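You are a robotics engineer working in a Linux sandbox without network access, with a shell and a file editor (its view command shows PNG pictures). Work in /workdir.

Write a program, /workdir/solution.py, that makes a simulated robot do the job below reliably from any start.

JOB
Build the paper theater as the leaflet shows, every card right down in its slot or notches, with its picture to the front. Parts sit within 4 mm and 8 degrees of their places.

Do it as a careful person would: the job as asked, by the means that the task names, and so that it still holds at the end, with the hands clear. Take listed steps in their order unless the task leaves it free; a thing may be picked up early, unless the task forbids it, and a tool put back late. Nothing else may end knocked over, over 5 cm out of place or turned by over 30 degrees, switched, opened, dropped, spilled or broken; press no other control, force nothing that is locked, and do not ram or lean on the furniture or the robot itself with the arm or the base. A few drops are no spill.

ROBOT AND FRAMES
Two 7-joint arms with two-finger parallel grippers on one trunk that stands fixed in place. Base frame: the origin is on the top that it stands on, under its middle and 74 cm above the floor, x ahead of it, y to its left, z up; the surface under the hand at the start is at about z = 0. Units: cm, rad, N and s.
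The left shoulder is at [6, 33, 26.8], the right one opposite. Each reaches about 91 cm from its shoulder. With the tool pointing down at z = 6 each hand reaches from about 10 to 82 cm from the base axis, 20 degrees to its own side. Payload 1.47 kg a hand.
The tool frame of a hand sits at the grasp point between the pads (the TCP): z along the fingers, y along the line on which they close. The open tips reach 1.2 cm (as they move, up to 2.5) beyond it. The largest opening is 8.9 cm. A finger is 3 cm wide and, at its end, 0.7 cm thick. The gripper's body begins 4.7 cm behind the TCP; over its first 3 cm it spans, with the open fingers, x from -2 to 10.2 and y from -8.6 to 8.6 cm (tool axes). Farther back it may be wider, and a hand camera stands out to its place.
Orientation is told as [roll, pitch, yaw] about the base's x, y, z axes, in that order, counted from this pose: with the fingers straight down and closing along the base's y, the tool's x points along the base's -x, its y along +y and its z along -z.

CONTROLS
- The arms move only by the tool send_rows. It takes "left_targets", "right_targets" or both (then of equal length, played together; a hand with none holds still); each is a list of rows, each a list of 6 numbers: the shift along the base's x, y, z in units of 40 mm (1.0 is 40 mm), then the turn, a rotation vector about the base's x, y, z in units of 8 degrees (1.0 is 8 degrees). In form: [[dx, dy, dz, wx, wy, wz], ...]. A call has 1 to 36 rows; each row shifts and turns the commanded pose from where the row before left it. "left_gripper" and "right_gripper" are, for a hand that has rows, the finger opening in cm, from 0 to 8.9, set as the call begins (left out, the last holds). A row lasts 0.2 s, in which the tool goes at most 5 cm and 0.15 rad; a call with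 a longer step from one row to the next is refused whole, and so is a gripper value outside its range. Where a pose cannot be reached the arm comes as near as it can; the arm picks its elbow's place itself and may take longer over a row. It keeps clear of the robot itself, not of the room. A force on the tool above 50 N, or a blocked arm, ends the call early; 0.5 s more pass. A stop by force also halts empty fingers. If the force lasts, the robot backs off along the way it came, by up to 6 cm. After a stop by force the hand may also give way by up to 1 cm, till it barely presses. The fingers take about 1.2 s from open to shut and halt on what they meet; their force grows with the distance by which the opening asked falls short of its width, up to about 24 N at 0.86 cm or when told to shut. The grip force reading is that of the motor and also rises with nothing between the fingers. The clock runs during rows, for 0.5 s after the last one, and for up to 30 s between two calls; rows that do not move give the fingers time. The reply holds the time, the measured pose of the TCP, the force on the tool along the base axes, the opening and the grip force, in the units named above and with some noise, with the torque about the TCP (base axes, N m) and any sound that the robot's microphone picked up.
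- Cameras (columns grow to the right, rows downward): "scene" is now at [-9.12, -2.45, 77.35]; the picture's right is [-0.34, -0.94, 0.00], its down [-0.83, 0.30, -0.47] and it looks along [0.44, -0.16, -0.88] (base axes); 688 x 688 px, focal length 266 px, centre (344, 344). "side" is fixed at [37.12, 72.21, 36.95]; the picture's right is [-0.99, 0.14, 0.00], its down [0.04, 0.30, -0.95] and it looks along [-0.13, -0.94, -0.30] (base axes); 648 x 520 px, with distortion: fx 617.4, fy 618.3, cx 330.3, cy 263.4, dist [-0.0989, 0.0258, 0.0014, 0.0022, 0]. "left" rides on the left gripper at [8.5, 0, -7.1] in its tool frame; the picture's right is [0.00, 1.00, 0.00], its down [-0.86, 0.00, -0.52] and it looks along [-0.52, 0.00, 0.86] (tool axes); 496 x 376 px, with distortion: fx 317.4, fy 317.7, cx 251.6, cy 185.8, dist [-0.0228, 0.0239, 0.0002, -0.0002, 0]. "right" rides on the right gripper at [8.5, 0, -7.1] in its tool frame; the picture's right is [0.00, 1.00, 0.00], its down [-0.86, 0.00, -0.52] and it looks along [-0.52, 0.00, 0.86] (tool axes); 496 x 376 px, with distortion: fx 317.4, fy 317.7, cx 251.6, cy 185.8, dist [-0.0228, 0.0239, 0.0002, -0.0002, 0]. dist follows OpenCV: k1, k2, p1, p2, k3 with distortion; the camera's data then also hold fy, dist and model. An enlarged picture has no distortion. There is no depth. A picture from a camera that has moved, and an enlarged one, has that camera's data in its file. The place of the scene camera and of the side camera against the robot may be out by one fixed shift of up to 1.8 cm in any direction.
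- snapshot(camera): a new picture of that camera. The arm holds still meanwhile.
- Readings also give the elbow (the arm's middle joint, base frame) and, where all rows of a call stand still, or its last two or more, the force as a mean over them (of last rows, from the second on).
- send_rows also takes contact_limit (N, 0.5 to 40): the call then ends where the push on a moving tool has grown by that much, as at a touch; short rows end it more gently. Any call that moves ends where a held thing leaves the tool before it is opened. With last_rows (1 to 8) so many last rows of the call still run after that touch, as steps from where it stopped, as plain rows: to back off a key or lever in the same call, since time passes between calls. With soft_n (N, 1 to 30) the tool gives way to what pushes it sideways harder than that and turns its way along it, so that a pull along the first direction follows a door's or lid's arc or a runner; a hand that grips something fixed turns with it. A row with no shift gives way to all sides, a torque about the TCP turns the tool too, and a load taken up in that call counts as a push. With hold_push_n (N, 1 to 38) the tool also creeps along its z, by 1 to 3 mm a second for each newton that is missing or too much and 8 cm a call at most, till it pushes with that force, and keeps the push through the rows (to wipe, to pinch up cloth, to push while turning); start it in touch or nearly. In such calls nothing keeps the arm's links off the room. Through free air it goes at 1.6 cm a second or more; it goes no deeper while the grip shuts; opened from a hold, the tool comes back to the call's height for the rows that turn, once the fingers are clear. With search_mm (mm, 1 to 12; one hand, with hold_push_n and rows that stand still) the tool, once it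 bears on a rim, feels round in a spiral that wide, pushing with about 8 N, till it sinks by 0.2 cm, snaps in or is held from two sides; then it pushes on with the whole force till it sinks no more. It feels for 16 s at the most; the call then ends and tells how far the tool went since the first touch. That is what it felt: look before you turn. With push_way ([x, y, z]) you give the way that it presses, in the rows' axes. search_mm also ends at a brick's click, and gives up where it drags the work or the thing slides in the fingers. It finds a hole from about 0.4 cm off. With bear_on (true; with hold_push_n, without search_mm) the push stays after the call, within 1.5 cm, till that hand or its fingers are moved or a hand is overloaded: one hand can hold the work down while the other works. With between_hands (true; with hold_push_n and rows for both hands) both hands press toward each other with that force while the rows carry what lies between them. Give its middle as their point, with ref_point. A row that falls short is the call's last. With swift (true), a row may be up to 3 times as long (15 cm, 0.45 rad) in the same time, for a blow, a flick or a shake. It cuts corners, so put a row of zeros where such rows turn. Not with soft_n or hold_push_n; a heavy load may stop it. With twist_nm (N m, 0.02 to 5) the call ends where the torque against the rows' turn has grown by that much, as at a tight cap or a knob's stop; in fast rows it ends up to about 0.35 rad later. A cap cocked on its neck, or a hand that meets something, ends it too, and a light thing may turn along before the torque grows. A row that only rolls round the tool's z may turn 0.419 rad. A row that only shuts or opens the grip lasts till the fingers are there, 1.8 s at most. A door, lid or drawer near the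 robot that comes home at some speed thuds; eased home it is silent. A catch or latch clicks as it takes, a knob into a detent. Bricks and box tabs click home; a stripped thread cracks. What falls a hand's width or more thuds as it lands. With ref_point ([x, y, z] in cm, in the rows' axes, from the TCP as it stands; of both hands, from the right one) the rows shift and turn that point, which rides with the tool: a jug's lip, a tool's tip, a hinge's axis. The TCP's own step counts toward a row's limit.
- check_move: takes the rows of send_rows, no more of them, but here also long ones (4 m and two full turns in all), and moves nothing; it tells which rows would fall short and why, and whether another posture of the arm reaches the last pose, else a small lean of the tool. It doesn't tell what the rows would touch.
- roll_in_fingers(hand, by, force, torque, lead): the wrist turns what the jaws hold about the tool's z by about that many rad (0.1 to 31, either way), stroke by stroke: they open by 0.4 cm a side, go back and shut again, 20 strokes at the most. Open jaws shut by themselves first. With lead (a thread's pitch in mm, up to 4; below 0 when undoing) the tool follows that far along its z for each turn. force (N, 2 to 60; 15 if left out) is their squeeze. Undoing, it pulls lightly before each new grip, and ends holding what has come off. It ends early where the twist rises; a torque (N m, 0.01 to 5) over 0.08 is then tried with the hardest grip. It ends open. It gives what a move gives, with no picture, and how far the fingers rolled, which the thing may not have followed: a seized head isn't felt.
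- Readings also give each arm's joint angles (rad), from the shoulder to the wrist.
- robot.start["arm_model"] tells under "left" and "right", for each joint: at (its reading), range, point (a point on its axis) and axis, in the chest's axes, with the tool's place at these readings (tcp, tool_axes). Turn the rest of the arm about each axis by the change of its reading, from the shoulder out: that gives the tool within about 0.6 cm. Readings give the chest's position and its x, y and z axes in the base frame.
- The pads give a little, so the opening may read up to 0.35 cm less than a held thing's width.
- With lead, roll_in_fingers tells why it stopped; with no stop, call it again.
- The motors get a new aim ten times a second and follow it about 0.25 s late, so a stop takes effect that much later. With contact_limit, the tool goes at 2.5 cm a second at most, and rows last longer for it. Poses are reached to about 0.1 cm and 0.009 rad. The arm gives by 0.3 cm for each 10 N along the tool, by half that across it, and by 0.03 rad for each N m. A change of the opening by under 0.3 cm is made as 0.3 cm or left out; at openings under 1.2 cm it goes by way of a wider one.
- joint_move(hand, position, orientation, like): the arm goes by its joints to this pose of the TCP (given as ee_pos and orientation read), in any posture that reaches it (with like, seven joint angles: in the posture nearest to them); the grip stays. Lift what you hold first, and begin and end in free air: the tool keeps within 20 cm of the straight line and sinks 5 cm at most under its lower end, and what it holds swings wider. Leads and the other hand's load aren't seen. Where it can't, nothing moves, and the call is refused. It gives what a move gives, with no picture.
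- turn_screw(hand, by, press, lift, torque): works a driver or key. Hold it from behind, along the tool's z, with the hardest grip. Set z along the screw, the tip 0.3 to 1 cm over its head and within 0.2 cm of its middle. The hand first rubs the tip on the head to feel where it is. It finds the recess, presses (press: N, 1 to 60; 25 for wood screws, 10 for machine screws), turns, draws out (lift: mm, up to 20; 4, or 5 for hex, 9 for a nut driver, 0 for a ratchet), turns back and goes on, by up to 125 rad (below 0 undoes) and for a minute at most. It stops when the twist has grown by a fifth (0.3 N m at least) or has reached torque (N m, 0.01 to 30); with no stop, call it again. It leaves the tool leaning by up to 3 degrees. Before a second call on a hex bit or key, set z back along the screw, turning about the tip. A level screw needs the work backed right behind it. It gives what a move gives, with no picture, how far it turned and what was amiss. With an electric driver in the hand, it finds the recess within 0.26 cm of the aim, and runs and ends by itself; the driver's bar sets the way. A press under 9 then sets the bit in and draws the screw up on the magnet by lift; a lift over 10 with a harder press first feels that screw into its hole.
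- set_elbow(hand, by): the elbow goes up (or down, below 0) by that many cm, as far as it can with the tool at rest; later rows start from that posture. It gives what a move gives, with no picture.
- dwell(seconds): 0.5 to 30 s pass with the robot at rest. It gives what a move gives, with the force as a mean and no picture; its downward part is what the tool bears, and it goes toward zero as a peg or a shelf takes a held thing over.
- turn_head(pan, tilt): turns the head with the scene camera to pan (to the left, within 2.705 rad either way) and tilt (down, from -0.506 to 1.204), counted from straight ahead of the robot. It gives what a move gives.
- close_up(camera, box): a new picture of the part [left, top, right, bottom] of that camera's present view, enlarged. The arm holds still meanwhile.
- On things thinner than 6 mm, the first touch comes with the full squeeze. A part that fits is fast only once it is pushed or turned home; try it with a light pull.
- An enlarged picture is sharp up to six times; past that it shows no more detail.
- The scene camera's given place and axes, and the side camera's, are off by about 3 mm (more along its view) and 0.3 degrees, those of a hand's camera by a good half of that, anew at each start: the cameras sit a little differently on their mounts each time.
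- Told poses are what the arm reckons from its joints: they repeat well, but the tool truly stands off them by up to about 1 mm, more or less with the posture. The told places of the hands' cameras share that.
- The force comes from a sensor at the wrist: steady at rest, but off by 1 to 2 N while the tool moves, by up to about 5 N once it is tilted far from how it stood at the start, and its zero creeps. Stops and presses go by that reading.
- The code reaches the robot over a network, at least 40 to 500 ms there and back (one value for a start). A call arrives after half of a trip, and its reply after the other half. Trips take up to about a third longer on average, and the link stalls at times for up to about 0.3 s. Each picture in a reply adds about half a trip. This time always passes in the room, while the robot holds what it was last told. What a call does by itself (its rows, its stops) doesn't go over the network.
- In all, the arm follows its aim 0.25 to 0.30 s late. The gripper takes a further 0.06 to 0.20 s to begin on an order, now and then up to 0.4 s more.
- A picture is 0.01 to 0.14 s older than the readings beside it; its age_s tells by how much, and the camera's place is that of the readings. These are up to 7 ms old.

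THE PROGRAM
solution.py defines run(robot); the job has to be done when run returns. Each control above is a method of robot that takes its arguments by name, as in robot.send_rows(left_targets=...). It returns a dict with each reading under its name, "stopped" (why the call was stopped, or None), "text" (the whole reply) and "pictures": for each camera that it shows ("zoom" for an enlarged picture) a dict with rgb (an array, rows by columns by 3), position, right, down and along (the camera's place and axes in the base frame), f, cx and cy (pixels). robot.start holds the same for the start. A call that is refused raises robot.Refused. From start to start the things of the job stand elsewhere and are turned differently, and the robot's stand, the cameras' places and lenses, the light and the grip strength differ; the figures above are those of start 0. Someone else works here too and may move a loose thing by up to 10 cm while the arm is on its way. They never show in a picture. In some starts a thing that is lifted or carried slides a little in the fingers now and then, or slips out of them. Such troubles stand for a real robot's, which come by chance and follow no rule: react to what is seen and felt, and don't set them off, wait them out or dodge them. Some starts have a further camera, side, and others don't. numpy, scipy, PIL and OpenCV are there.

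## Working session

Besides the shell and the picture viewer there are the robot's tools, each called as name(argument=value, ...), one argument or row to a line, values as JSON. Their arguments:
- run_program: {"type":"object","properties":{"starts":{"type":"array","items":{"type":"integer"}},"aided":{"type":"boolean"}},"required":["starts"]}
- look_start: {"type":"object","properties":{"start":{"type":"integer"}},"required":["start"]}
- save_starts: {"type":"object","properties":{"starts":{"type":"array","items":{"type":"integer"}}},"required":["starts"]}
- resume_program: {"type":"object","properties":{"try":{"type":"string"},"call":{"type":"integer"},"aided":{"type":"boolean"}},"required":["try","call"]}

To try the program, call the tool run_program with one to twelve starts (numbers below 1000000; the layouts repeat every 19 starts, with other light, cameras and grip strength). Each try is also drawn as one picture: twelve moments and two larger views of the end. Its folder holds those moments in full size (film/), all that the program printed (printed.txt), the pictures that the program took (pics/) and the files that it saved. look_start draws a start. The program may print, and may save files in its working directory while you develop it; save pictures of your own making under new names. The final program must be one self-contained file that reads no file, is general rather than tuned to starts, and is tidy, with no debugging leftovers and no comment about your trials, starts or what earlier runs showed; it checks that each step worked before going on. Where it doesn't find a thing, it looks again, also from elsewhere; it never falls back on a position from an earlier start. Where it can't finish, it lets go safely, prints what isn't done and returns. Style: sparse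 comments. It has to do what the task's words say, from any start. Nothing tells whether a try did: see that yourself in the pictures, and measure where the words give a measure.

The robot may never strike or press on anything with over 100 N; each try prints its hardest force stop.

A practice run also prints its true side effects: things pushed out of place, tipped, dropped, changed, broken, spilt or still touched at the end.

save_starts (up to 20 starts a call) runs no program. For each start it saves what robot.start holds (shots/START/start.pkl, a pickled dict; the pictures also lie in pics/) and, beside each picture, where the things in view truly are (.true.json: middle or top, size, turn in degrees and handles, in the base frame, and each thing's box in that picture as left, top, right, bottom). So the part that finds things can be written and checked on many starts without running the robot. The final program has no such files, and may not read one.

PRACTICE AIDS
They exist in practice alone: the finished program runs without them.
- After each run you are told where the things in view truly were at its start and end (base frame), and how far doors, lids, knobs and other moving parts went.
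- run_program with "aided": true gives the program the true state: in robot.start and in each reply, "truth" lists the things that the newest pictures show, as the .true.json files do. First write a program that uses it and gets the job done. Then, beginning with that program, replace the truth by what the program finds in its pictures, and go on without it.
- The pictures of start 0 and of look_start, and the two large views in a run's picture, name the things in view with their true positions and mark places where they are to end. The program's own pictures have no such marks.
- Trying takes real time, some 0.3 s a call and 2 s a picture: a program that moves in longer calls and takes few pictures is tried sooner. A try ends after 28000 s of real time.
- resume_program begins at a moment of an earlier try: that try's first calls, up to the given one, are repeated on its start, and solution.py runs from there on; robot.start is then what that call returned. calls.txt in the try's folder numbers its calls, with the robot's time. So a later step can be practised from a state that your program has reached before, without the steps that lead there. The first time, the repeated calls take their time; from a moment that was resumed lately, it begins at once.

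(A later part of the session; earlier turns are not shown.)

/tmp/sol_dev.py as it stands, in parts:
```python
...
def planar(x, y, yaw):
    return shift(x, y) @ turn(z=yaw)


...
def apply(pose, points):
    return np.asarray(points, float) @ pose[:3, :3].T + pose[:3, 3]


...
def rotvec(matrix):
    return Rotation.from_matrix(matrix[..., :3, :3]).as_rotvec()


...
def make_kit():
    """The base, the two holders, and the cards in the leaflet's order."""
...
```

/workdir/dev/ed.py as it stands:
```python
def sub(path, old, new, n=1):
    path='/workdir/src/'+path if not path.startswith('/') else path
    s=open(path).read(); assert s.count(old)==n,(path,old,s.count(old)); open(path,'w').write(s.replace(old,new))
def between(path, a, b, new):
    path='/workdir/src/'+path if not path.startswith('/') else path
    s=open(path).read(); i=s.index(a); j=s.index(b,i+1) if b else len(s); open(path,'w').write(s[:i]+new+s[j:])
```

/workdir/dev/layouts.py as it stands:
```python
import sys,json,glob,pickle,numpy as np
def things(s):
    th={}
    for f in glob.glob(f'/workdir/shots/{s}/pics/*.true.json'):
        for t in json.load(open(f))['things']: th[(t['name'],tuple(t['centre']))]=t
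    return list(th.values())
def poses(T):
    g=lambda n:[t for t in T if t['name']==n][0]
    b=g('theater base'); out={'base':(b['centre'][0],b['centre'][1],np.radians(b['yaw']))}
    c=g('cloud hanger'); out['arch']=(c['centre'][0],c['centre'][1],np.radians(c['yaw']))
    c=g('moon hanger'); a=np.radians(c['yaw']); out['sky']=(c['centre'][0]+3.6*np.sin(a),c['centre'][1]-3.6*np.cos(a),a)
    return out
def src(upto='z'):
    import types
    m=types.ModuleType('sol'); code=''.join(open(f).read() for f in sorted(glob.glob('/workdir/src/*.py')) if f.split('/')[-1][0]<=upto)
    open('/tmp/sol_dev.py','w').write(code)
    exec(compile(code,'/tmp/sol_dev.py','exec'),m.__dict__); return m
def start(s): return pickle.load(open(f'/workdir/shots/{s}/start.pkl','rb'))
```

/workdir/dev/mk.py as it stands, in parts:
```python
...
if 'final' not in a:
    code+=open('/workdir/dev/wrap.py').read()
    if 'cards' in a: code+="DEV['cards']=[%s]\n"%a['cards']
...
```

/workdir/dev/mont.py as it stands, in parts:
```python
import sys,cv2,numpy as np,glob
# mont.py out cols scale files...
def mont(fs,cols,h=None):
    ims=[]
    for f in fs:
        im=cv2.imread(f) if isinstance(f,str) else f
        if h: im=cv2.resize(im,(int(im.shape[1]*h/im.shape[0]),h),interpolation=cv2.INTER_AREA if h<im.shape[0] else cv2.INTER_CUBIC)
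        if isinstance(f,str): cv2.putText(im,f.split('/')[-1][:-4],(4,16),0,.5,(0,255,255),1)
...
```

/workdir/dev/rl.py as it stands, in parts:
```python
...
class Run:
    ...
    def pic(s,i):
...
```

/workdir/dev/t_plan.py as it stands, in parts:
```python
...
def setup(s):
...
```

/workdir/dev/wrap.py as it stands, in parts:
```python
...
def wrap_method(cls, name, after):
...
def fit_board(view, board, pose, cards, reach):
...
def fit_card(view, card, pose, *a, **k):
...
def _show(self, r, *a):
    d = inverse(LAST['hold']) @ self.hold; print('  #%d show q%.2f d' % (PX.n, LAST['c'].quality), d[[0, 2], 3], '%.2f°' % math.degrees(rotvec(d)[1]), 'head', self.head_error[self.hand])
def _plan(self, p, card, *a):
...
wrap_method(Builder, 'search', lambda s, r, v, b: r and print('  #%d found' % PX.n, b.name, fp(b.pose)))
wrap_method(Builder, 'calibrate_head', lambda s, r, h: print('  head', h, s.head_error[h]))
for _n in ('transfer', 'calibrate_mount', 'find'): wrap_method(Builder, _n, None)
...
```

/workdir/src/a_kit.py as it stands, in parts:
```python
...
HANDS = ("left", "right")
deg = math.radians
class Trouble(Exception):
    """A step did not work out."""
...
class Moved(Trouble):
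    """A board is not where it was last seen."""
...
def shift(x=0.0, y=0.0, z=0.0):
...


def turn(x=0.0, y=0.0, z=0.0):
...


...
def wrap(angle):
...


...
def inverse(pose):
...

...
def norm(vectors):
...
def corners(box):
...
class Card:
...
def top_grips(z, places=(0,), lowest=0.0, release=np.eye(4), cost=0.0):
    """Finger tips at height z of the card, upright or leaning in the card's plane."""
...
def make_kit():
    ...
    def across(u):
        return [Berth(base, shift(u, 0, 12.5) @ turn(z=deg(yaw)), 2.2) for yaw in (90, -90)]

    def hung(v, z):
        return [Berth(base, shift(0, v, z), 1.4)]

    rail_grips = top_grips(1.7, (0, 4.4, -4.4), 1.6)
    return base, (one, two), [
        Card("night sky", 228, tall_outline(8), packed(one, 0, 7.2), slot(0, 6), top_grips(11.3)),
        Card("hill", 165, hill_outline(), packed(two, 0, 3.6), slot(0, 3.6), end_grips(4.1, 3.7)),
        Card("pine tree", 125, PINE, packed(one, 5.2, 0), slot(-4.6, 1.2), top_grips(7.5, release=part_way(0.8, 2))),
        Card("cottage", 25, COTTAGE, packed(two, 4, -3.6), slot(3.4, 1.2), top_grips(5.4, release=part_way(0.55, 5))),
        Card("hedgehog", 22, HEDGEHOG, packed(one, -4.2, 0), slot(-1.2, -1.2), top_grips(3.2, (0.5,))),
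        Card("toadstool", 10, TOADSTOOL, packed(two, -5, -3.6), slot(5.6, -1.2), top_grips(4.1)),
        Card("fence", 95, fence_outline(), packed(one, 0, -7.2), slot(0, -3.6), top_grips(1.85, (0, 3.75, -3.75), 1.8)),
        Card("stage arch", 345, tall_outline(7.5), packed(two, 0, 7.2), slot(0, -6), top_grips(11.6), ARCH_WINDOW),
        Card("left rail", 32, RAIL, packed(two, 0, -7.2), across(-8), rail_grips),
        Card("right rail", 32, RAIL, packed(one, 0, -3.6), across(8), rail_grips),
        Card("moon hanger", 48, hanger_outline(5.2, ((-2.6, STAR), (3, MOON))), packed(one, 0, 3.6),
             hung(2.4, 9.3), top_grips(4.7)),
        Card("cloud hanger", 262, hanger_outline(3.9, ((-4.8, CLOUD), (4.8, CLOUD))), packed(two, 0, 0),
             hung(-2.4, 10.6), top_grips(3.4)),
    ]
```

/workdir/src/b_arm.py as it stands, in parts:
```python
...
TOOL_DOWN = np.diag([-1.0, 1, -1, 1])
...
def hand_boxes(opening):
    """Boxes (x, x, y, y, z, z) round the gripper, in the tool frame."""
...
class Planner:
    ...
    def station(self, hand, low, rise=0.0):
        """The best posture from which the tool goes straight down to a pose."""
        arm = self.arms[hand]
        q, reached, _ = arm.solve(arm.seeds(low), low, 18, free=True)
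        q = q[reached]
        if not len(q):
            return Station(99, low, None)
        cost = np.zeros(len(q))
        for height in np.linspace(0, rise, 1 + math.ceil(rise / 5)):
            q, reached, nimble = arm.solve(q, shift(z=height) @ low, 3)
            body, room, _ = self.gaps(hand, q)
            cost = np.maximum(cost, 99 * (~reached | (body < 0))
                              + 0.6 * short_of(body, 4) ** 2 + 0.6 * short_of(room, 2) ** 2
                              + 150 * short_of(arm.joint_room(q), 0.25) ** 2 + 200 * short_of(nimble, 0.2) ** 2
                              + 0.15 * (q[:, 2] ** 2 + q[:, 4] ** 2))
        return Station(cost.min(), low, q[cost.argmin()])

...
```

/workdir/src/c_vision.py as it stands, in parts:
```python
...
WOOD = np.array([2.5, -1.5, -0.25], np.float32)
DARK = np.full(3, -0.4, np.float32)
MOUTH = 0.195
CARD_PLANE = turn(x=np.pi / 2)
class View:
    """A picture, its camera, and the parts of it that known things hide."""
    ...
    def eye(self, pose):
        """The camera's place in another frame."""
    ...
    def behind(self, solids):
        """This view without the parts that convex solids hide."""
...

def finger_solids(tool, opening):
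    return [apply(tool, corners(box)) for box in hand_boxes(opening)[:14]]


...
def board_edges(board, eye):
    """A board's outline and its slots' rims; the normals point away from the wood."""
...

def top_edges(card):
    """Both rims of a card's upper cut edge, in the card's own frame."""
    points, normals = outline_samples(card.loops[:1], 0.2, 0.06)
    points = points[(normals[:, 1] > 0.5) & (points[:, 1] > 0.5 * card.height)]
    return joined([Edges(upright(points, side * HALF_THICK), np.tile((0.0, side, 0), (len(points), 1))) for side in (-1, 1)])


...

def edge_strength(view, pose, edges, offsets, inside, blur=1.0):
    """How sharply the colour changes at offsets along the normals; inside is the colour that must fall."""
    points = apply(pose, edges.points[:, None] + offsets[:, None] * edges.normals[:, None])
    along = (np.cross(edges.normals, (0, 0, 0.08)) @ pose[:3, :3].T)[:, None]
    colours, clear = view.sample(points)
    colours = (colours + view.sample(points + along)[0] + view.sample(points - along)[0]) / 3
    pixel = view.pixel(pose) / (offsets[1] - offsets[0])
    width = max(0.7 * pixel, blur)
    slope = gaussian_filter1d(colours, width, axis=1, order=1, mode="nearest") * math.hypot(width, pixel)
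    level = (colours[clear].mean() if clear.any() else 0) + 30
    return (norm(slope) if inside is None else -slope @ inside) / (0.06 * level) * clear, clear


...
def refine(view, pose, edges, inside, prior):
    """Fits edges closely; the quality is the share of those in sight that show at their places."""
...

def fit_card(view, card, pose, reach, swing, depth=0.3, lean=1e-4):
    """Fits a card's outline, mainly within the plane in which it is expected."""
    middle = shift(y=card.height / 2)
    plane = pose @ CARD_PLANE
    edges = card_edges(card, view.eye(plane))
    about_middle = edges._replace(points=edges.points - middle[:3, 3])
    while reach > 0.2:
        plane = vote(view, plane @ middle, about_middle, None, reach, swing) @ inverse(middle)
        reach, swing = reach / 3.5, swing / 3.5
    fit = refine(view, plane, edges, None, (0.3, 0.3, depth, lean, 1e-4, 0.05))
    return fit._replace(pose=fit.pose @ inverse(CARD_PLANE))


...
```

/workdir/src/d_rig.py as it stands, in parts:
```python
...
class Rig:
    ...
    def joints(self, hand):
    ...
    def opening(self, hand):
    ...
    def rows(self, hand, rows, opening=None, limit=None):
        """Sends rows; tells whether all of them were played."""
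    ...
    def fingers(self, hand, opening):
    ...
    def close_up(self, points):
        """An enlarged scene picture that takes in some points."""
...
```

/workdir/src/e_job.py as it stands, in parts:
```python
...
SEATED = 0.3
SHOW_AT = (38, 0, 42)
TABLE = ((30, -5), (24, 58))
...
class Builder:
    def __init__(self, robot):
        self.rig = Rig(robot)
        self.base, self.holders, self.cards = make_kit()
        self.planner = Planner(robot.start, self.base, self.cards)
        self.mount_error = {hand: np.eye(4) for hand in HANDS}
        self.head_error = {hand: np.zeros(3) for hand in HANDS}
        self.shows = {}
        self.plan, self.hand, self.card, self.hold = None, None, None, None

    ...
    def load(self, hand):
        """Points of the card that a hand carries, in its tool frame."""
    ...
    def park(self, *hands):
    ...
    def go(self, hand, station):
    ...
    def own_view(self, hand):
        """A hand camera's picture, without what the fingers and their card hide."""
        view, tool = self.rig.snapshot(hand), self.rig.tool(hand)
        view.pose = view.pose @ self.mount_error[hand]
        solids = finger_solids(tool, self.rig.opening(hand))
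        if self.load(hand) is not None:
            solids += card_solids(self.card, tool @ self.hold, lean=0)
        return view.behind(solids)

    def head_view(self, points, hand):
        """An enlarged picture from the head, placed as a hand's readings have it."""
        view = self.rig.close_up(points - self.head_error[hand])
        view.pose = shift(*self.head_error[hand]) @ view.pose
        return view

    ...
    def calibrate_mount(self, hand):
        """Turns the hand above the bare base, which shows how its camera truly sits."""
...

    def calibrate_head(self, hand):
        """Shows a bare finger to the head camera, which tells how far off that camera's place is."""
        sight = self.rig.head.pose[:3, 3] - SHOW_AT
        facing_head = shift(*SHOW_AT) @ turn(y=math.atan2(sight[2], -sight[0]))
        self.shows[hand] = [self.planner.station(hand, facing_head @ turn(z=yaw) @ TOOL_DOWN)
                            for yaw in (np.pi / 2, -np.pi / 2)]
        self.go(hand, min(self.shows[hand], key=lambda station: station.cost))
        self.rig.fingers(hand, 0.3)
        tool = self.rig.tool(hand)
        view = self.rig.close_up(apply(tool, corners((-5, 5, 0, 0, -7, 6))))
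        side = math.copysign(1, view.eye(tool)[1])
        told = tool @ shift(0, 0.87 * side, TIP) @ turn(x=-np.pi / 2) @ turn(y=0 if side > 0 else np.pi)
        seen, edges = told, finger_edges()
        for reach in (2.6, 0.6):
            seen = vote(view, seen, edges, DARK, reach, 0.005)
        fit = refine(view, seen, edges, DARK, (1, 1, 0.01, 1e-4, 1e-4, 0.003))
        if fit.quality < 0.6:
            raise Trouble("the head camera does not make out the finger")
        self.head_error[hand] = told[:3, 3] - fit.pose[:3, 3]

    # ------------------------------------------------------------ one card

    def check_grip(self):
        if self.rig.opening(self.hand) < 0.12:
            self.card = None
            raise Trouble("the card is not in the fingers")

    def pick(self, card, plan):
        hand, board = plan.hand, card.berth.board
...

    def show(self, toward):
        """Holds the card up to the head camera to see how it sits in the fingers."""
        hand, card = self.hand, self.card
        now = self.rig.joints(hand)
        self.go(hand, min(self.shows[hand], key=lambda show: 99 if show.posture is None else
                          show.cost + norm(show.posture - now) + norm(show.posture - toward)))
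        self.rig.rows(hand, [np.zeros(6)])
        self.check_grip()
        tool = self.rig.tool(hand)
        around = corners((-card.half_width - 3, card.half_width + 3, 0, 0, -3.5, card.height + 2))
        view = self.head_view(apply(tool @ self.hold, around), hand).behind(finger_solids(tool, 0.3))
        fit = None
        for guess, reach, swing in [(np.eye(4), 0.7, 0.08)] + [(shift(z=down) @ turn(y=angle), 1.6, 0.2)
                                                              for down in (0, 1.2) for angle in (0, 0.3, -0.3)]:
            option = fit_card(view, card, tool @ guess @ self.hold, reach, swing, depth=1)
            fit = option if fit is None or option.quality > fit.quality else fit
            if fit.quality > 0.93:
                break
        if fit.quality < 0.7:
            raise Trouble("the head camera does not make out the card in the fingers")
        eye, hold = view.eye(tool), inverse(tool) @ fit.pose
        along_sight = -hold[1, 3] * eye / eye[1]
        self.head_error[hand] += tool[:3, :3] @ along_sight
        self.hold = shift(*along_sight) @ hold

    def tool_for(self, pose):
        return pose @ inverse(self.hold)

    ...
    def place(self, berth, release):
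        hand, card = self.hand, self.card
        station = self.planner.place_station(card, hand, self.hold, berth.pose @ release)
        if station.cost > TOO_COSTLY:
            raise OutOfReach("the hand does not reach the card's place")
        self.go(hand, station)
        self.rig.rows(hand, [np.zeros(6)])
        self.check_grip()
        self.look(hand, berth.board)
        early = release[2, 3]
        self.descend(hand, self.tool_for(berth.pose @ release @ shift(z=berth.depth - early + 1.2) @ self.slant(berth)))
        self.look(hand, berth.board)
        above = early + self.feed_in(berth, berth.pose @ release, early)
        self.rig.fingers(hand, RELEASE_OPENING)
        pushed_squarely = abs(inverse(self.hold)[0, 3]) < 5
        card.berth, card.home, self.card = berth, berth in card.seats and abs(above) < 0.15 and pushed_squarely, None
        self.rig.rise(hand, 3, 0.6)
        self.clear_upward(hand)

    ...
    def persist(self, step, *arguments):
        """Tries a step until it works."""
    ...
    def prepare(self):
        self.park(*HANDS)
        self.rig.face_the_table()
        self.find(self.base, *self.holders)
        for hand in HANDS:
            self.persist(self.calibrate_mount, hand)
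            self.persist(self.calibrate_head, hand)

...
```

View /tmp/m.png

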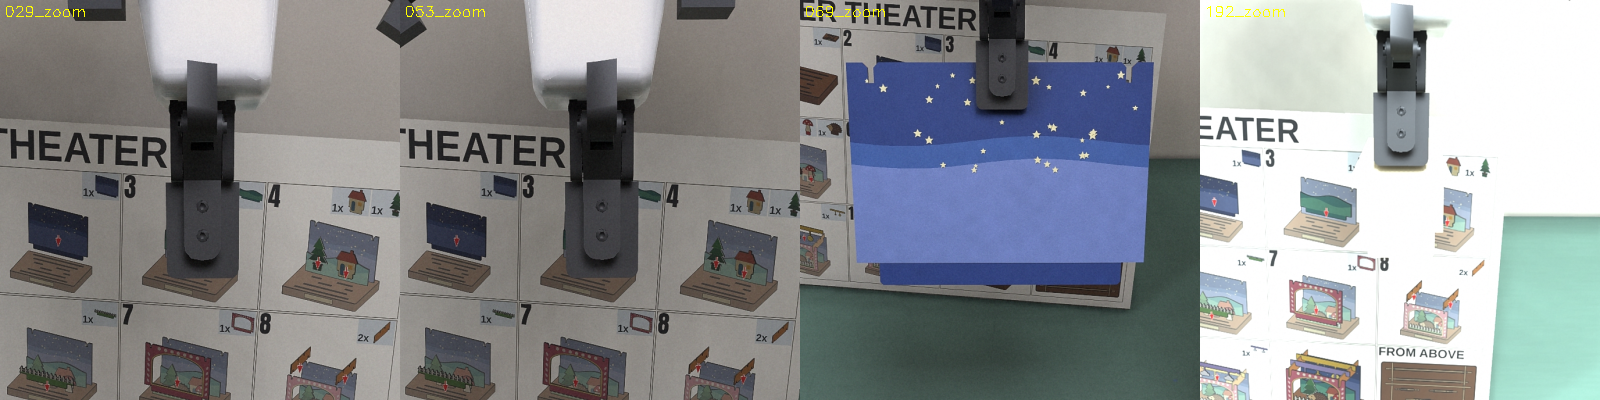

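View /tmp/m2.png

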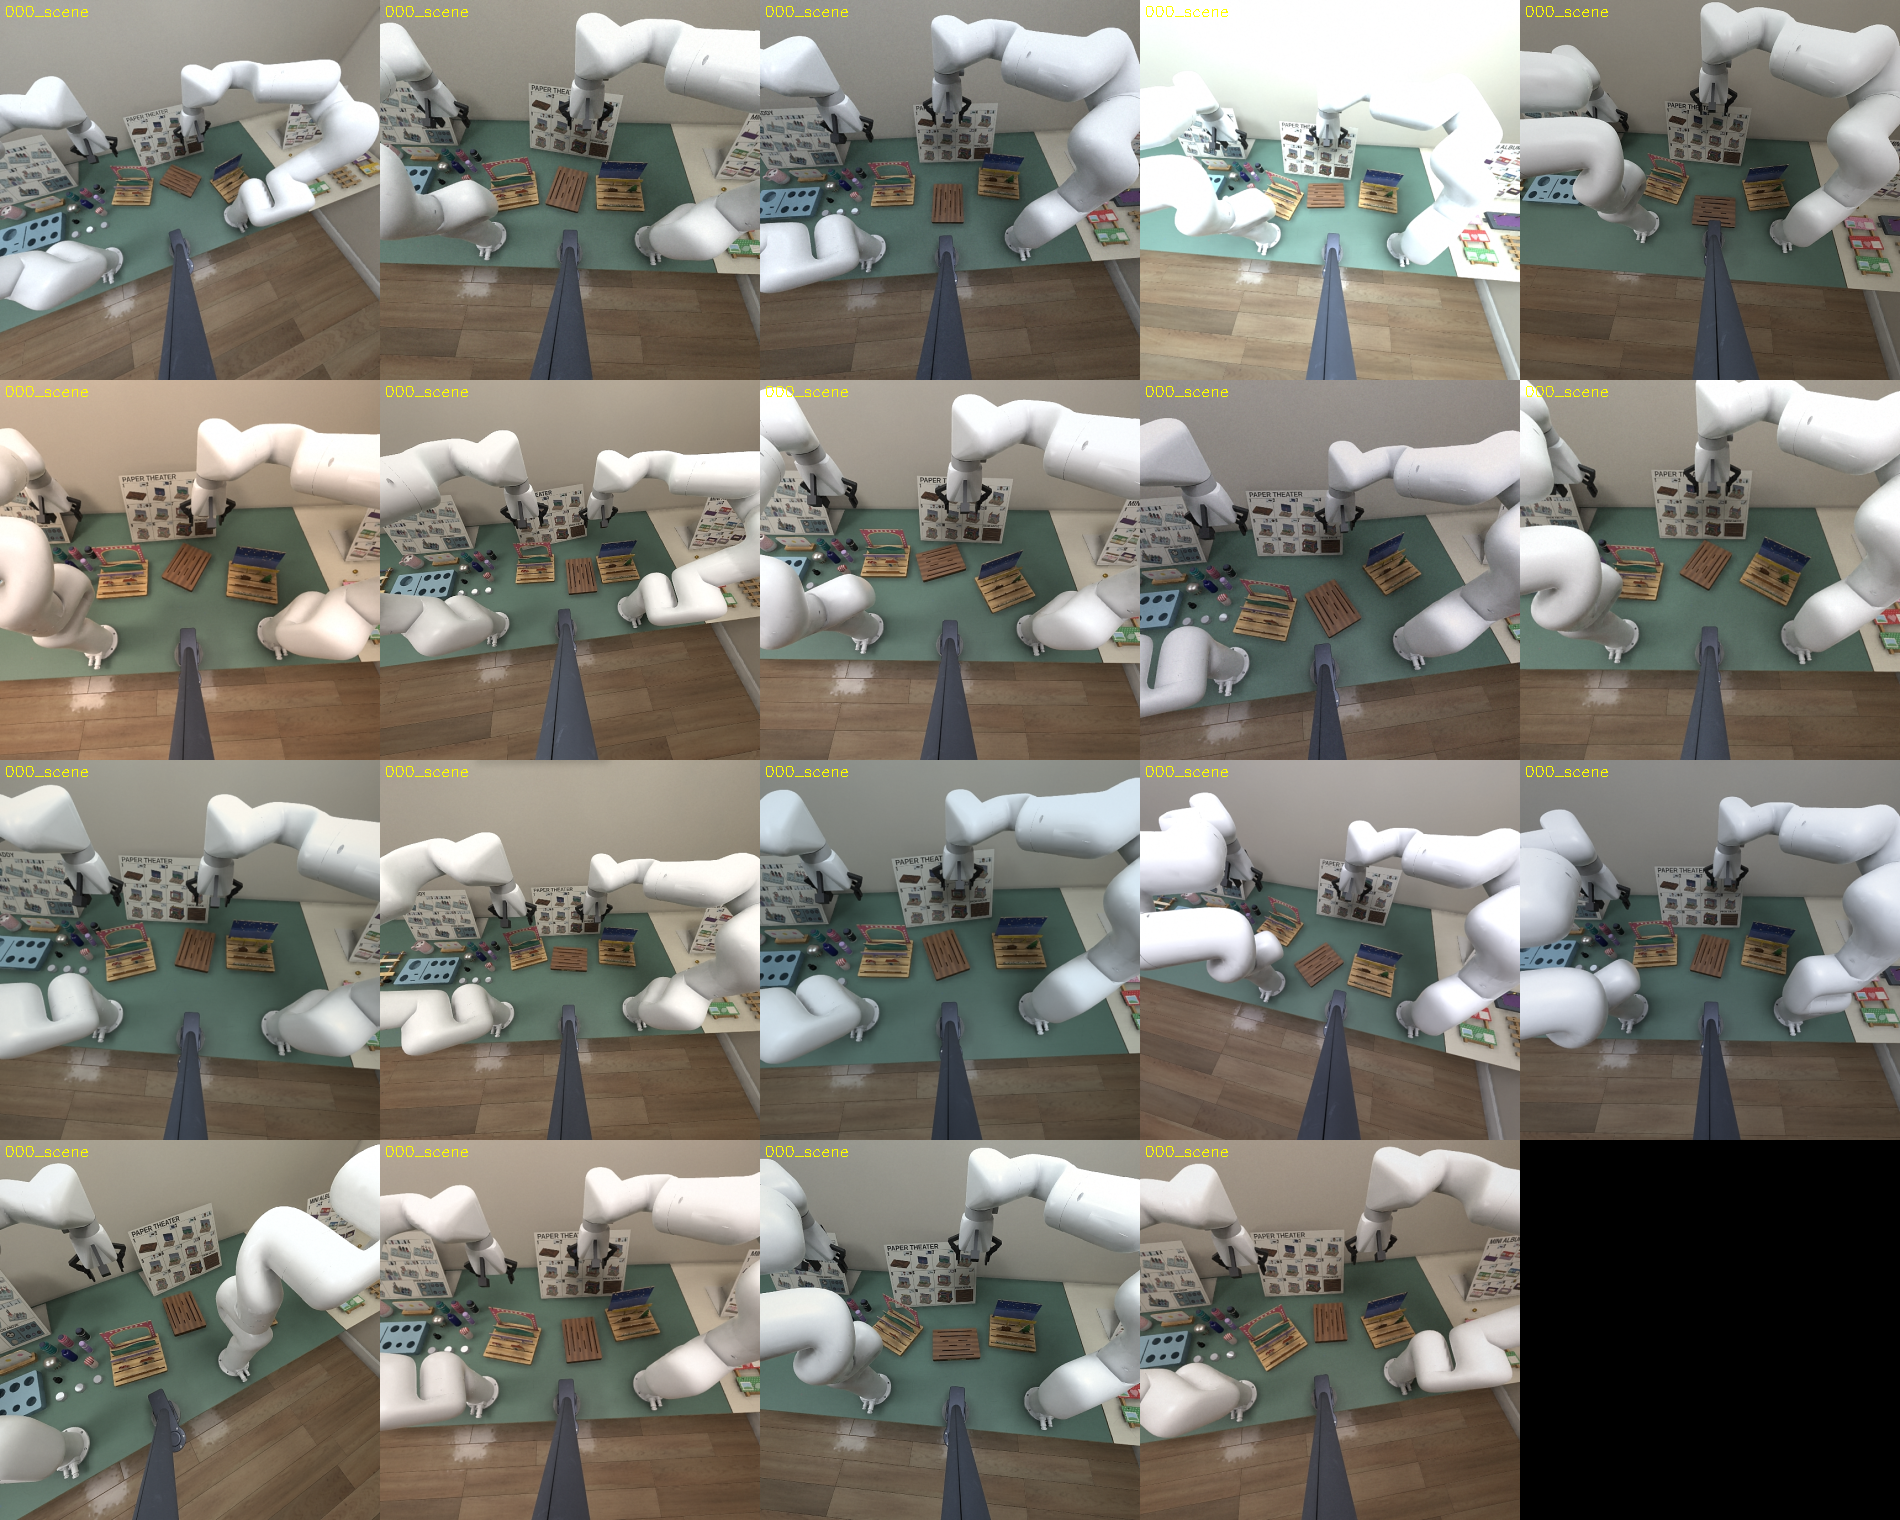

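```bash
cd /workdir; for r in runs/0*; do echo "$r: carries $(grep -c '^==' $r/printed.txt) drops $(grep -c 'left the tool' $r/printed.txt) shows: $(grep -E 'show q' $r/printed.txt | sed -E 's/.*d \[([^]]*)\] *([^ ]*) .*/(\1 \2)/' | tr -s ' ' | tr '\n' ' ')"; done; grep -h -A3 -B3 "0.67\|0.66" runs/*/printed.txt | head -30; python3 - <<'E'
import json,glob,collections
for s in (0,4,8):
    th={}
    for f in glob.glob(f'/workdir/shots/{s}/pics/*.true.json'):
        for t in json.load(open(f))['things']: th[t['name'],tuple(t['centre'])]=t
    print(s,[(k[0],k[1],t['size']) for k,t in th.items() if 'card' not in k[0] and 'rail' not in k[0] and 'hanger' not in k[0]])
E
```

```text
runs/002_start8: carries 0 drops 0 shows: 
runs/003_start8: carries 0 drops 0 shows: 
runs/004_start11: carries 11 drops 0 shows: 
runs/005_start11: carries 0 drops 0 shows: 
runs/006_start11: carries 8 drops 0 shows: (-0.024 0.073 -0.22°) (-0.013 0.076 -0.21°) (0.101 0.042 -0.13°) (0.244 0.037 0.09°) (-0.008 0.015 -0.08°) (-0.103 -0.012 -0.73°) (0.059 0.095 -0.73°) (-0.059 0.057 -0.30°) (0.078 0.04 -0.21°) (0.054 0.038 -0.25°) (0.102 0.036 -0.20°) (0.095 0.047 -0.22°) 
runs/007_start11: carries 0 drops 0 shows: 
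runs/008_start11: carries 5 drops 0 shows: (0.062 0.043 -0.18°) (-0.085 0.094 0.02°) (-0.078 0.088 -0.17°) (-0.066 0.064 0.06°) (0.012 0.055 -0.03°) 
runs/009_start0: carries 12 drops 0 shows: (-0.102 0.09 0.14°) (0.062 0.006 -0.16°) (0.027 0.017 -0.36°) (0.17 0.048 -0.29°) (-0.037 -0.04 -0.13°) (-0.049 -0.019 -0.19°) ( 0.103 -0.295 -3.49°) (-0.03 0.071 -0.05°) (-0.533 -0.224 1.81°) (-0.239 -0.252 1.85°) (-0.223 0.077 0.27°) (-0.089 0.106 -0.22°) (-0.065 0.045 0.28°) (-0.072 -0.017 0.14°) 
runs/009_start3: carries 3 drops 0 shows: (0.077 0.03 0.10°) (-0.134 -0.429 2.96°) (-0.052 0.091 0.19°) (-0.042 0.098 -0.13°) (-0.005 -0.457 -0.08°) (-0.068 -0.436 0.33°) (-0.162 -0.448 0.92°) 
runs/009_start4: carries 2 drops 0 shows: (0.134 0.053 -0.32°) (-0.119 0.156 0.30°) (-0.119 0.098 0.01°) ( 0.122 -1.183 -8.30°) ( 0.498 -1.771 -12.50°) ( 1.142 -2.641 -19.06°) 
runs/009_start5: carries 14 drops 0 shows: (-0.072 -0.332 0.08°) (0.082 0.108 -0.24°) ( 0.266 -0.236 -2.35°) (0.28 0.171 0.13°) (-0.055 -0.256 -0.38°) (-0.214 0.13 0.00°) (0.003 0.121 -0.16°) (-0.028 0.184 0.14°) (0.004 0.117 -0.43°) (-0.15 0.178 -0.12°) (-0.163 -0.071 -0.15°) 
runs/010_start4: carries 0 drops 0 shows: 
runs/011_start5: carries 0 drops 0 shows: 
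runs/012_start4: carries 0 drops 0 shows: 
runs/013_start3: carries 4 drops 0 shows: (0.008 0.071 -0.05°) ( 0.003 -0.032 0.39°) (-0.054 0.043 0.22°) 
runs/013_start4: carries 1 drops 1 shows: (-0.002 0.059 0.13°) 
runs/013_start5: carries 8 drops 1 shows: (-0.002 0.178 -0.01°) ( 0.373 -0.55 -4.40°) (0.069 0.138 -0.00°) (-0.045 -0.166 -0.23°) (-0.081 0.205 -0.22°) (-0.091 0.096 -0.26°) (-0.251 -0.528 0.85°) 
runs/013_start8: carries 1 drops 0 shows: (-0.105 1.38 -0.07°) 
chest position: [-0.0, 0.0, 26.8]
chest axes: [[1.0, 0.0, 0.0], [0.0, 1.0, 0.0], [0.0, 0.0, 1.0]]
head pan, tilt: [0.079, 0.848] []
3.44 times; it has an f, cx and cy of its own {'position': array([-7.02,  0.71, 79.24]), 'right': array([ 0.0794, -0.9968,  0.    ]), 'down': array([-0.7482, -0.0596, -0.6608]), 'along': array([ 0.6587,  0.0525, -0.7506]), 'f': 1208.8, 'cx': 340.6, 'cy': 457.5, 'age_s': 0.052, 'rgb': (688, 688, 3)}
6.25 times; it has an f, cx and cy of its own {'position': array([-7.02,  0.72, 79.24]), 'right': array([ 0.0794, -0.9968,  0.    ]), 'down': array([-0.7482, -0.0596, -0.6608]), 'along': array([ 0.6587,  0.0525, -0.7506]), 'f': 2197.9, 'cx': 56.3, 'cy': 362.8, 'age_s': 0.033, 'rgb': (688, 688, 3)}
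--
122 right to [ 40.2 -26.   25. ] err [ 0.02 -0.03  0.03] 0.0043 [-0.8, -0.2, 0.4] 1.48 [0.576, -0.452, -0.328, 2.388, -0.148, 1.187, -1.094]
123 right to [ 40.2  -26.     6.95] err [ 0.01 -0.03 -0.02] 0.0047 [-0.1, -0.1, -0.1] 1.48 [0.59, -0.099, -0.396, 2.672, -0.08, 0.564, -1.168]
125 right to [ 40.21 -26.03   6.93] err [ 0.   -0.01 -0.01] 0.0022 [-0.6, 0.0, 0.4] 0.28 [0.59, -0.099, -0.396, 2.67, -0.08, 0.565, -1.168]
126 right to [ 40.2  -26.     9.95] err [ 0.08 -0.01  0.01] 0.0039 [-0.1, -0.2, -0.2] 0.28 [0.574, -0.194, -0.386, 2.648, -0.112, 0.675, -1.147]
127 right to [ 40.2 -26.   33. ] err [-0.02  0.04 -0.02] 0.0059 [-0.4, -0.3, 0.0] 0.28 [0.597, -0.468, -0.305, 2.171, -0.14, 1.421, -1.094]
128 right to [38.  0. 42.] err [0.   0.03 0.07] 0.0021 [0.2, 0.0, -1.1] 0.28 [0.667, 0.496, -0.15, 0.848, 0.489, 2.297, -0.82]
131 right to [ 40.2 -26.   33. ] err [ 0.05  0.03 -0.08] 0.0052 [-0.4, -0.1, 0.4] 0.28 [0.618, -0.468, -0.328, 2.169, -0.141, 1.421, -1.089]
132 right to [ 40.2  -26.     8.95] err [-0.08 -0.07  0.01] 0.0039 [-0.2, 0.2, 0.2] 0.28 [0.606, -0.173, -0.419, 2.662, -0.113, 0.639, -1.15]
133 right to [ 40.2  -26.     6.95] err [ 0.04 -0.02  0.04] 0.0085 [-0.5, 0.0, 0.2] 0.28 [0.614, -0.101, -0.421, 2.67, -0.089, 0.567, -1.155]
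--
149 left to [36.25 27.92 28.  ] err [-0.03  0.    0.02] 0.0 [0.2, 0.0, 0.2] 1.48 [0.871, -0.717, -0.532, 2.412, -0.347, 1.381, -0.773]
== notched rail left
150 left to [34.1 22.1 25. ] err [ 0.02  0.01 -0.06] 0.0053 [0.4, -0.1, 0.3] 1.48 [0.935, -0.684, -0.459, 2.51, -0.298, 1.276, -0.627]
151 left to [34.1  22.1   4.85] err [ 0.02 -0.03  0.05] 0.0023 [0.3, 0.0, 0.3] 1.48 [0.977, -0.211, -0.667, 2.836, -0.281, 0.49, -0.723]
153 left to [34.12 22.07  4.9 ] err [0.01 0.   0.01] 0.0 [0.5, 0.0, 0.3] 0.28 [0.977, -0.211, -0.667, 2.836, -0.281, 0.49, -0.723]
154 left to [34.1  22.1   7.85] err [0.03 0.03 0.  ] 0.0023 [0.3, -0.1, 0.3] 0.28 [0.972, -0.347, -0.665, 2.813, -0.361, 0.639, -0.661]
155 left to [34.1 22.1 33. ] err [-0.04  0.03 -0.07] 0.0035 [0.2, -0.1, 0.2] 0.28 [0.942, -0.677, -0.401, 2.285, -0.244, 1.496, -0.651]
156 left to [38.  0. 42.] err [-0.01 -0.01  0.03] 0.0042 [0.6, 0.3, 0.1] 0.28 [0.86, 0.534, -0.527, 0.831, 0.637, 2.354, -0.911]
159 left to [34.1 22.1 33. ] err [-0.03  0.02  0.  ] 0.0058 [0.2, -0.3, 0.2] 0.28 [1.019, -0.702, -0.45, 2.283, -0.281, 1.508, -0.611]
160 left to [34.1  22.1   6.85] err [-0.03  0.   -0.03] 0.0029 [0.4, -0.2, 0.3] 0.28 [1.038, -0.323, -0.744, 2.822, -0.389, 0.595, -0.646]
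161 left to [34.1  22.1   4.85] err [0.07 0.02 0.04] 0.0053 [0.4, -0.2, 0.4] 0.28 [1.075, -0.229, -0.78, 2.831, -0.339, 0.499, -0.677]
162 left to [34.17 22.12  4.89] err [0. 0. 0.] 0.0 [0.4, -0.2, 0.3] 1.48 [1.075, -0.229, -0.78, 2.833, -0.339, 0.499, -0.677]
163 left to [34.17 22.12 28.  ] err [-0.05  0.05 -0.06] 0.0 [0.1, 0.0, 0.2] 1.48 [1.009, -0.71, -0.485, 2.426, -0.314, 1.377, -0.595]
== fence card right
0 [('theater base', (36.8, -12.0, 1.1), [21.0, 15.2, 2.2]), ('stage arch', (46.2, 13.3, 7.5), [19.0, 0.3, 14.0]), ('leaflet', (63.5, -13.0, 13.3), [42.0, 19.3, 26.5]), ('mini mister', (38.3, 33.5, 4.1), [2.2, 2.2, 8.2])]
4 [('theater base', (14.4, 0.3, 1.1), [21.0, 15.2, 2.2]), ('stage arch', (34.8, 25.7, 7.5), [19.0, 0.3, 14.0]), ('black dauber', (35.3, 48.5, 3.9), [3.4, 3.4, 7.8]), ('pink dauber', (35.3, 55.5, 3.9), [3.4, 3.4, 7.8]), ('mini mister', (28.3, 48.5, 4.1), [2.2, 2.2, 8.2])]
8 [('theater base', (23.9, -5.4, 1.1), [21.0, 15.2, 2.2]), ('stage arch', (30.5, 19.3, 7.5), [19.0, 0.3, 14.0]), ('leaflet', (62.5, 5.8, 13.3), [42.0, 19.3, 26.5]), ('mini mister', (38.3, 38.5, 4.1), [2.2, 2.2, 8.2]), ('black dauber', (45.3, 38.5, 3.9), [3.4, 3.4, 7.8])]
```

```bash
cd /workdir; export OMP_NUM_THREADS=1 OPENBLAS_NUM_THREADS=1; cat > dev/t_head.py <<'E'
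import sys,re; sys.path.insert(0,'/workdir/dev')
from rl import *
S=src('c')
for run in ('009_start0','009_start3','009_start4','009_start5','013_start3','013_start4','013_start5','013_start8'):
    R=Run(run); txt=open(R.dir+'/printed.txt').read()
    fixes=re.findall(r'camera_fix.*\(([-\d.]+) ([-\d.]+) ([-\d.]+)°\)',txt); heads=re.findall(r'  head (\w+) \[(.*)\]',txt)
    i=[i for i,p in R.pics.items() if p['cam']=='zoom'][0]; v=S.View(R.pic(i)); base,_,C=S.make_kit()
    for f,h in zip(fixes,heads):
        T=S.planar(float(f[0]),float(f[1]),np.radians(float(f[2])))
        p=S.fit_board(v,base,T,[],3).pose
        for k in range(3):
            fit=S.refine(v,p,S.board_edges(base,v.eye(p)),S.WOOD,(1,1,1,1e-3,1e-3,.01)); p=fit.pose
        E=T@np.linalg.inv(p); e=S.apply(E,S.SHOW_AT if hasattr(S,'SHOW_AT') else (38,0,42))-(38,0,42); old=np.array(h[1].split(),float)
        d=e-old; print(run,h[0],'q%.2f'%fit.quality,e,S.rotvec(E)*1000,'vs finger: up %.2f side %.2f'%(d@(.6,0,.8),d[1]))
    print('    last head',re.findall(r'show q.*head \[(.*)\]',txt)[-1])
E
python3 dev/t_head.py
```

```text
009_start0 left q0.92 [-0.088  0.791 -0.798] [ 1.181  0.433 -1.736] vs finger: up -0.05 side 0.14
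009_start0 right q0.92 [-0.14   0.798 -0.798] [1.179 0.437 4.72 ] vs finger: up -0.12 side 0.16
    last head  0.019  0.645 -0.827
009_start3 left q0.88 [ 0.354  0.06  -0.122] [-0.021  1.942  4.218] vs finger: up 0.17 side -0.03
009_start3 right q0.88 [ 0.344  0.068 -0.122] [-0.02   1.942  2.648] vs finger: up 0.16 side -0.03
    last head  0.267  0.094 -0.267
009_start4 left q0.93 [-0.712  0.534 -0.51 ] [0.027 1.061 0.982] vs finger: up 0.18 side -0.10
009_start4 right q0.93 [-0.773  0.568 -0.51 ] [0.026 1.061 3.776] vs finger: up 0.16 side -0.04
    last head -0.57   0.63  -0.838
009_start5 left q0.95 [ 0.66   0.337 -0.351] [-1.681 -0.541  0.107] vs finger: up 0.13 side 0.13
009_start5 right q0.95 [ 0.638  0.331 -0.351] [-1.681 -0.536 -5.481] vs finger: up 0.08 side 0.11
    last head  0.914  0.22  -0.693
013_start3 left q0.88 [ 0.344  0.048 -0.118] [0.136 1.524 4.122] vs finger: up 0.17 side -0.07
013_start3 right q0.88 [ 0.341  0.084 -0.118] [0.136 1.524 3.6  ] vs finger: up 0.15 side -0.02
    last head  0.285  0.102 -0.267
013_start4 left q0.93 [-0.688  0.489 -0.521] [0.071 1.19  0.098] vs finger: up 0.17 side -0.15
013_start4 right q0.93 [-0.758  0.529 -0.521] [0.07  1.19  2.718] vs finger: up 0.17 side -0.07
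    last head -0.555  0.599 -0.889
013_start5 left q0.97 [ 0.644  0.35  -0.357] [-2.037 -0.615  0.163] vs finger: up 0.12 side 0.12
013_start5 right q0.97 [ 0.63   0.354 -0.357] [-2.038 -0.61  -4.55 ] vs finger: up 0.07 side 0.18
    last head  0.915  0.173 -0.683
013_start8 left q1.00 [ 0.806 -0.063 -0.37 ] [-0.1   -0.4   -6.903] vs finger: up -1.11 side -0.04
013_start8 right q1.00 [ 0.786 -0.015 -0.371] [-0.111 -0.389 -3.068] vs finger: up -1.13 side 0.01
    last head  1.53  -0.027  0.433
```

```bash
cd /workdir; cp -r src /tmp/src_v2; cat > /tmp/e.py <<'E'
import sys; sys.path.insert(0,'/workdir/dev')
from ed import *
sub('a_kit.py','top_grips(11.3)','top_grips(8.8)'); sub('a_kit.py','top_grips(11.6)','top_grips(10.3)')
sub('a_kit.py','top_grips(4.7)','top_grips(3.4)'); sub('a_kit.py','hung(-2.4, 10.6), top_grips(3.4)','hung(-2.4, 10.6), top_grips(2.1, lowest=1.8)')
sub('b_arm.py','+ 0.15 * (q[:, 2] ** 2 + q[:, 4] ** 2))','+ 0.15 * (q[:, 2] ** 2 + q[:, 4] ** 2) + 12 * (np.abs(q[:, 4]) > 2))')
between('c_vision.py','def top_edges','def edge_strength','')
sub('c_vision.py','DARK = np.full(3, -0.4, np.float32)\n','')
sub('c_vision.py','''def fit_card(view, card, pose, reach, swing, depth=0.3, lean=1e-4):
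    """Fits a card's outline, mainly within the plane in which it is expected."""''','''def fit_card(view, card, pose, reach, swing):
    """Fits a card's outline within the plane in which it is expected."""''')
sub('c_vision.py','(0.3, 0.3, depth, lean, 1e-4, 0.05))','(0.3, 0.3, 1e-4, 1e-4, 1e-4, 0.05))')
sub('c_vision.py','def finger_solids(tool, opening):\n    return [apply(tool, corners(box)) for box in hand_boxes(opening)[:14]]','def hand_solids(tool, opening, count=None):\n    return [apply(tool, corners(box)) for box in hand_boxes(opening)[:count]]')
sub('e_job.py','finger_solids(tool, self.rig.opening(hand))','hand_solids(tool, self.rig.opening(hand), 14)')
sub('e_job.py','SHOW_AT = (38, 0, 42)','SHOW_POSE = shift(28, 0, 31) @ turn(y=deg(28))')
sub('e_job.py','self.head_error = {hand: np.zeros(3) for hand in HANDS}\n        self.shows = {}','''self.head_error = {hand: np.eye(4) for hand in HANDS}
        self.shows = {hand: [self.planner.station(hand, SHOW_POSE @ turn(z=yaw) @ TOOL_DOWN)
                             for yaw in (np.pi / 2, -np.pi / 2)] for hand in HANDS}''')
sub('e_job.py','''        view = self.rig.close_up(points - self.head_error[hand])
        view.pose = shift(*self.head_error[hand]) @ view.pose''','''        view = self.rig.close_up(apply(inverse(self.head_error[hand]), points))
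        view.pose = self.head_error[hand] @ view.pose''')
between('e_job.py','    def calibrate_head','    # ------------------------------------------------------------ one card','''    def base_from_head(self):
        """Where the head camera, as it is told to sit, sees the bare base."""
        self.park(*HANDS)
        view = self.rig.close_up(apply(self.base.pose, corners((-14, 14, -11, 11, 0, 2))))
        fit = fit_board(view, self.base, self.base.pose, [], 3)
        for _ in range(3):
            fit = refine(view, fit.pose, board_edges(self.base, view.eye(fit.pose)), WOOD, (1, 1, 1, 1e-3, 1e-3, 0.01))
        if fit.quality < 0.7:
            raise Moved(self.base)
        return fit.pose

    def calibrate(self, hand):
        """Ties a hand's camera and the head camera to that hand's readings."""
        before = self.base_from_head()
        self.calibrate_mount(hand)
        after = self.base_from_head()
        if norm(after[:2, 3] - before[:2, 3]) > 0.3 or norm(rotvec(inverse(before) @ after)) > 0.02:
            raise Moved(self.base)
        self.head_error[hand] = self.base.pose @ inverse(after)

''')
sub('e_job.py','''            self.persist(self.calibrate_mount, hand)
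            self.persist(self.calibrate_head, hand)''','''            self.persist(self.calibrate, hand)''')
between('e_job.py','    def show(self','    def tool_for','''    def show(self, toward):
        """Holds the card up to the head camera, if need be both ways round, to see how it sits in the fingers."""
        hand, card, now = self.hand, self.card, self.rig.joints(self.hand)
        guesses = [(np.eye(4), 0.7, 0.08)] + [(shift(z=down) @ turn(y=angle), 1.6, 0.2)
                                              for down in (0, 1.2) for angle in (0, 0.3, -0.3)]
        for show in sorted(self.shows[hand], key=lambda show: norm(show.posture - now) + norm(show.posture - toward)):
            self.go(hand, show)
            self.rig.rows(hand, [np.zeros(6)])
            self.check_grip()
            tool, fits = self.rig.tool(hand), []
            around = corners((-card.half_width - 3, card.half_width + 3, 0, 0, -3.5, card.height + 2))
            view = self.head_view(apply(tool @ self.hold, around), hand).behind(hand_solids(tool, 0.3))
            for guess, reach, swing in guesses:
                fits.append(fit_card(view, card, tool @ guess @ self.hold, reach, swing))
                if fits[-1].quality > 0.93:
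                    break
            fit = max(fits, key=lambda fit: fit.quality)
            if fit.quality > 0.75:
                self.hold = inverse(tool) @ fit.pose
                return
        raise Trouble("the head camera does not make out the card in the fingers")

''')
sub('e_job.py','abs(above) < 0.15 and','abs(above) < 0.25 and')
W='/workdir/dev/wrap.py'
sub(W,", 'head', self.head_error[self.hand])",")")
sub(W,"wrap_method(Builder, 'calibrate_head', lambda s, r, h: print('  head', h, s.head_error[h]))","wrap_method(Builder, 'calibrate', lambda s, r, h: print('  head', h, apply(s.head_error[h], SHOW_POSE[:3, 3]) - SHOW_POSE[:3, 3], rotvec(s.head_error[h]) * 1000))")
E
python3 /tmp/e.py; export OMP_NUM_THREADS=1 OPENBLAS_NUM_THREADS=1; (python3 dev/t_plan.py 0 1 2 3 4 5 6 7 8 9 > /tmp/p1.txt & python3 dev/t_plan.py 10 11 12 13 14 15 16 17 18 > /tmp/p2.txt; wait); cat /tmp/p1.txt /tmp/p2.txt; python3 - <<'E'
import sys; sys.path.insert(0,'/workdir/dev')
from t_plan import *
B,C,P=setup(4); B['base'].pose=None
for h in S.HANDS:
    for y in (1.57,-1.57): s=P.station(h,S.shift(28,0,31)@S.turn(y=S.deg(28))@S.turn(z=y)@S.TOOL_DOWN); print(h,y,s.cost,s.posture)
E
```

```text
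0 12s niR0 hiL-36 piR0 coR0 toL0 stL0 leL0 riR28 moR15 clL0 
     hedgehog right cost 5.5 pick 3.8 place 1.0 lean 15 u 0.9 camx -1 gaps 0.60 0.15 
     fence right cost 5.8 pick 1.1 place 3.0 lean 15 u 4.2 camx -1 gaps 1.45 -0.06
1 13s niR0 hiL-36 piR-0 coR-0 heR0 toL28 feR-28 stL0 leL28 riL0 moR0 clR0
2 8s niR0 hiL36 piR0 coL-0 heR0 toL-0 feL0 stL0 leR0 riR0 moR0 clL0
3 10s niR0 hiL-36 piR0 heR0 toL-28 feL0 stL0 leL-40 riR0 moR0 clL-28 
     cottage left cost 8.0 pick 3.3 place 3.4 lean 28 u 0.8 camx -1 gaps 1.33 -0.10
4 16s night sky FAIL piR-0 heL-0 toL-15 stL0 leL-40 riR-40 moR-0 clR0 
     hill left cost 24.4 pick 4.1 place 18.3 lean 24 u 9.8 camx -1 gaps 0.05 -0.15 
     cottage left cost 5.0 pick 1.2 place 3.1 lean 15 u 0.4 camx -1 gaps 1.37 -0.05 
     fence right cost 7.2 pick 1.6 place 3.3 lean -28 u -4.5 camx 1 gaps 1.45 0.16
5 13s niR0 hiR36 piR-0 coL0 heR0 toL0 feR-28 stL0 leR15 riL-15 moR0 clL0
6 14s niR0 hiL-36 piR0 coL-0 heR-0 toL0 stL0 leL0 riR-28 moR0 clL0 
     fence right cost 8.8 pick 2.5 place 4.0 lean 28 u 4.5 camx -1 gaps 1.45 -0.15
7 13s niR0 hiL-36 piR0 coL0 heL-0 toL0 feR-40 stL0 leL-0 riR-40 moR0 clL0
8 12s niR0 piR-0 coL15 heR0 toL40 feR0 stL0 leL40 riR0 moR0 clR0 
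     hill left cost 6.9 pick 0.1 place 6.8 lean -36 u -9.7 camx 1 gaps 0.79 0.15
9 11s niR0 hiR36 piR0 coR0 heR0 toR15 feL0 stL0 leL-40 riL0 moR0 clL0
10 10s niR0 hiL-36 piR-0 coL-0 heR0 toL15 feR-0 stL0 leR15 riR0 moR0 clL0
11 8s niR0 hiL-36 piR-0 coL0 heR0 toL0 feR0 stL0 leL0 riR0 moR0 clL0
12 13s niR0 hiL36 piR0 coR0 heR0 toL28 feR-28 stL0 leL28 riR-15 moR0 clL-0
13 10s niR-0 hiL36 piL0 coL-0 heR-0 toL0 feR-15 stL0 leL0 riL0 moR-0 clL0
14 9s niR0 hiL-36 piR-0 coL-0 heR0 toL-0 feL0 stL0 leR0 riR0 moR0 clL0
15 9s niR0 hiR-36 piR-0 coR0 heR15 toR0 feR15 stR0 leR0 riR15 moR0 clR0
16 11s niR0 hiL-36 piR0 coR0 heR0 toL40 feR0 stL0 leL40 riR0 moR0 clR0
17 9s niR0 hiL-36 piR-0 coL-0 heR0 toL0 feR-0 stL0 leL-15 riR0 moR0 clL0
18 13s niR0 piR0 coR-0 heR-0 toL15 stL0 leR-0 riR28 moR0 clL-0 
     hill left cost 5.6 pick 0.1 place 5.1 lean 30 u 9.7 camx -1 gaps 0.52 -0.01 
     fence right cost 6.7 pick 0.4 place 4.0 lean 28 u 4.5 camx -1 gaps 1.45 -0.15
left 1.57 0.016897208015846408 [ 0.76 -0.01  0.01  1.83  0.34  1.68 -0.82]
left -1.57 0.01688742269203034 [ 0.77 -0.01  0.    1.83  0.34  1.68  2.32]
right 1.57 0.016838179578541043 [ 0.77 -0.01  0.    1.83  0.34  1.68  2.32]
right -1.57 0.01685294631761875 [ 0.76 -0.01  0.01  1.83  0.34  1.68 -0.82]
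```

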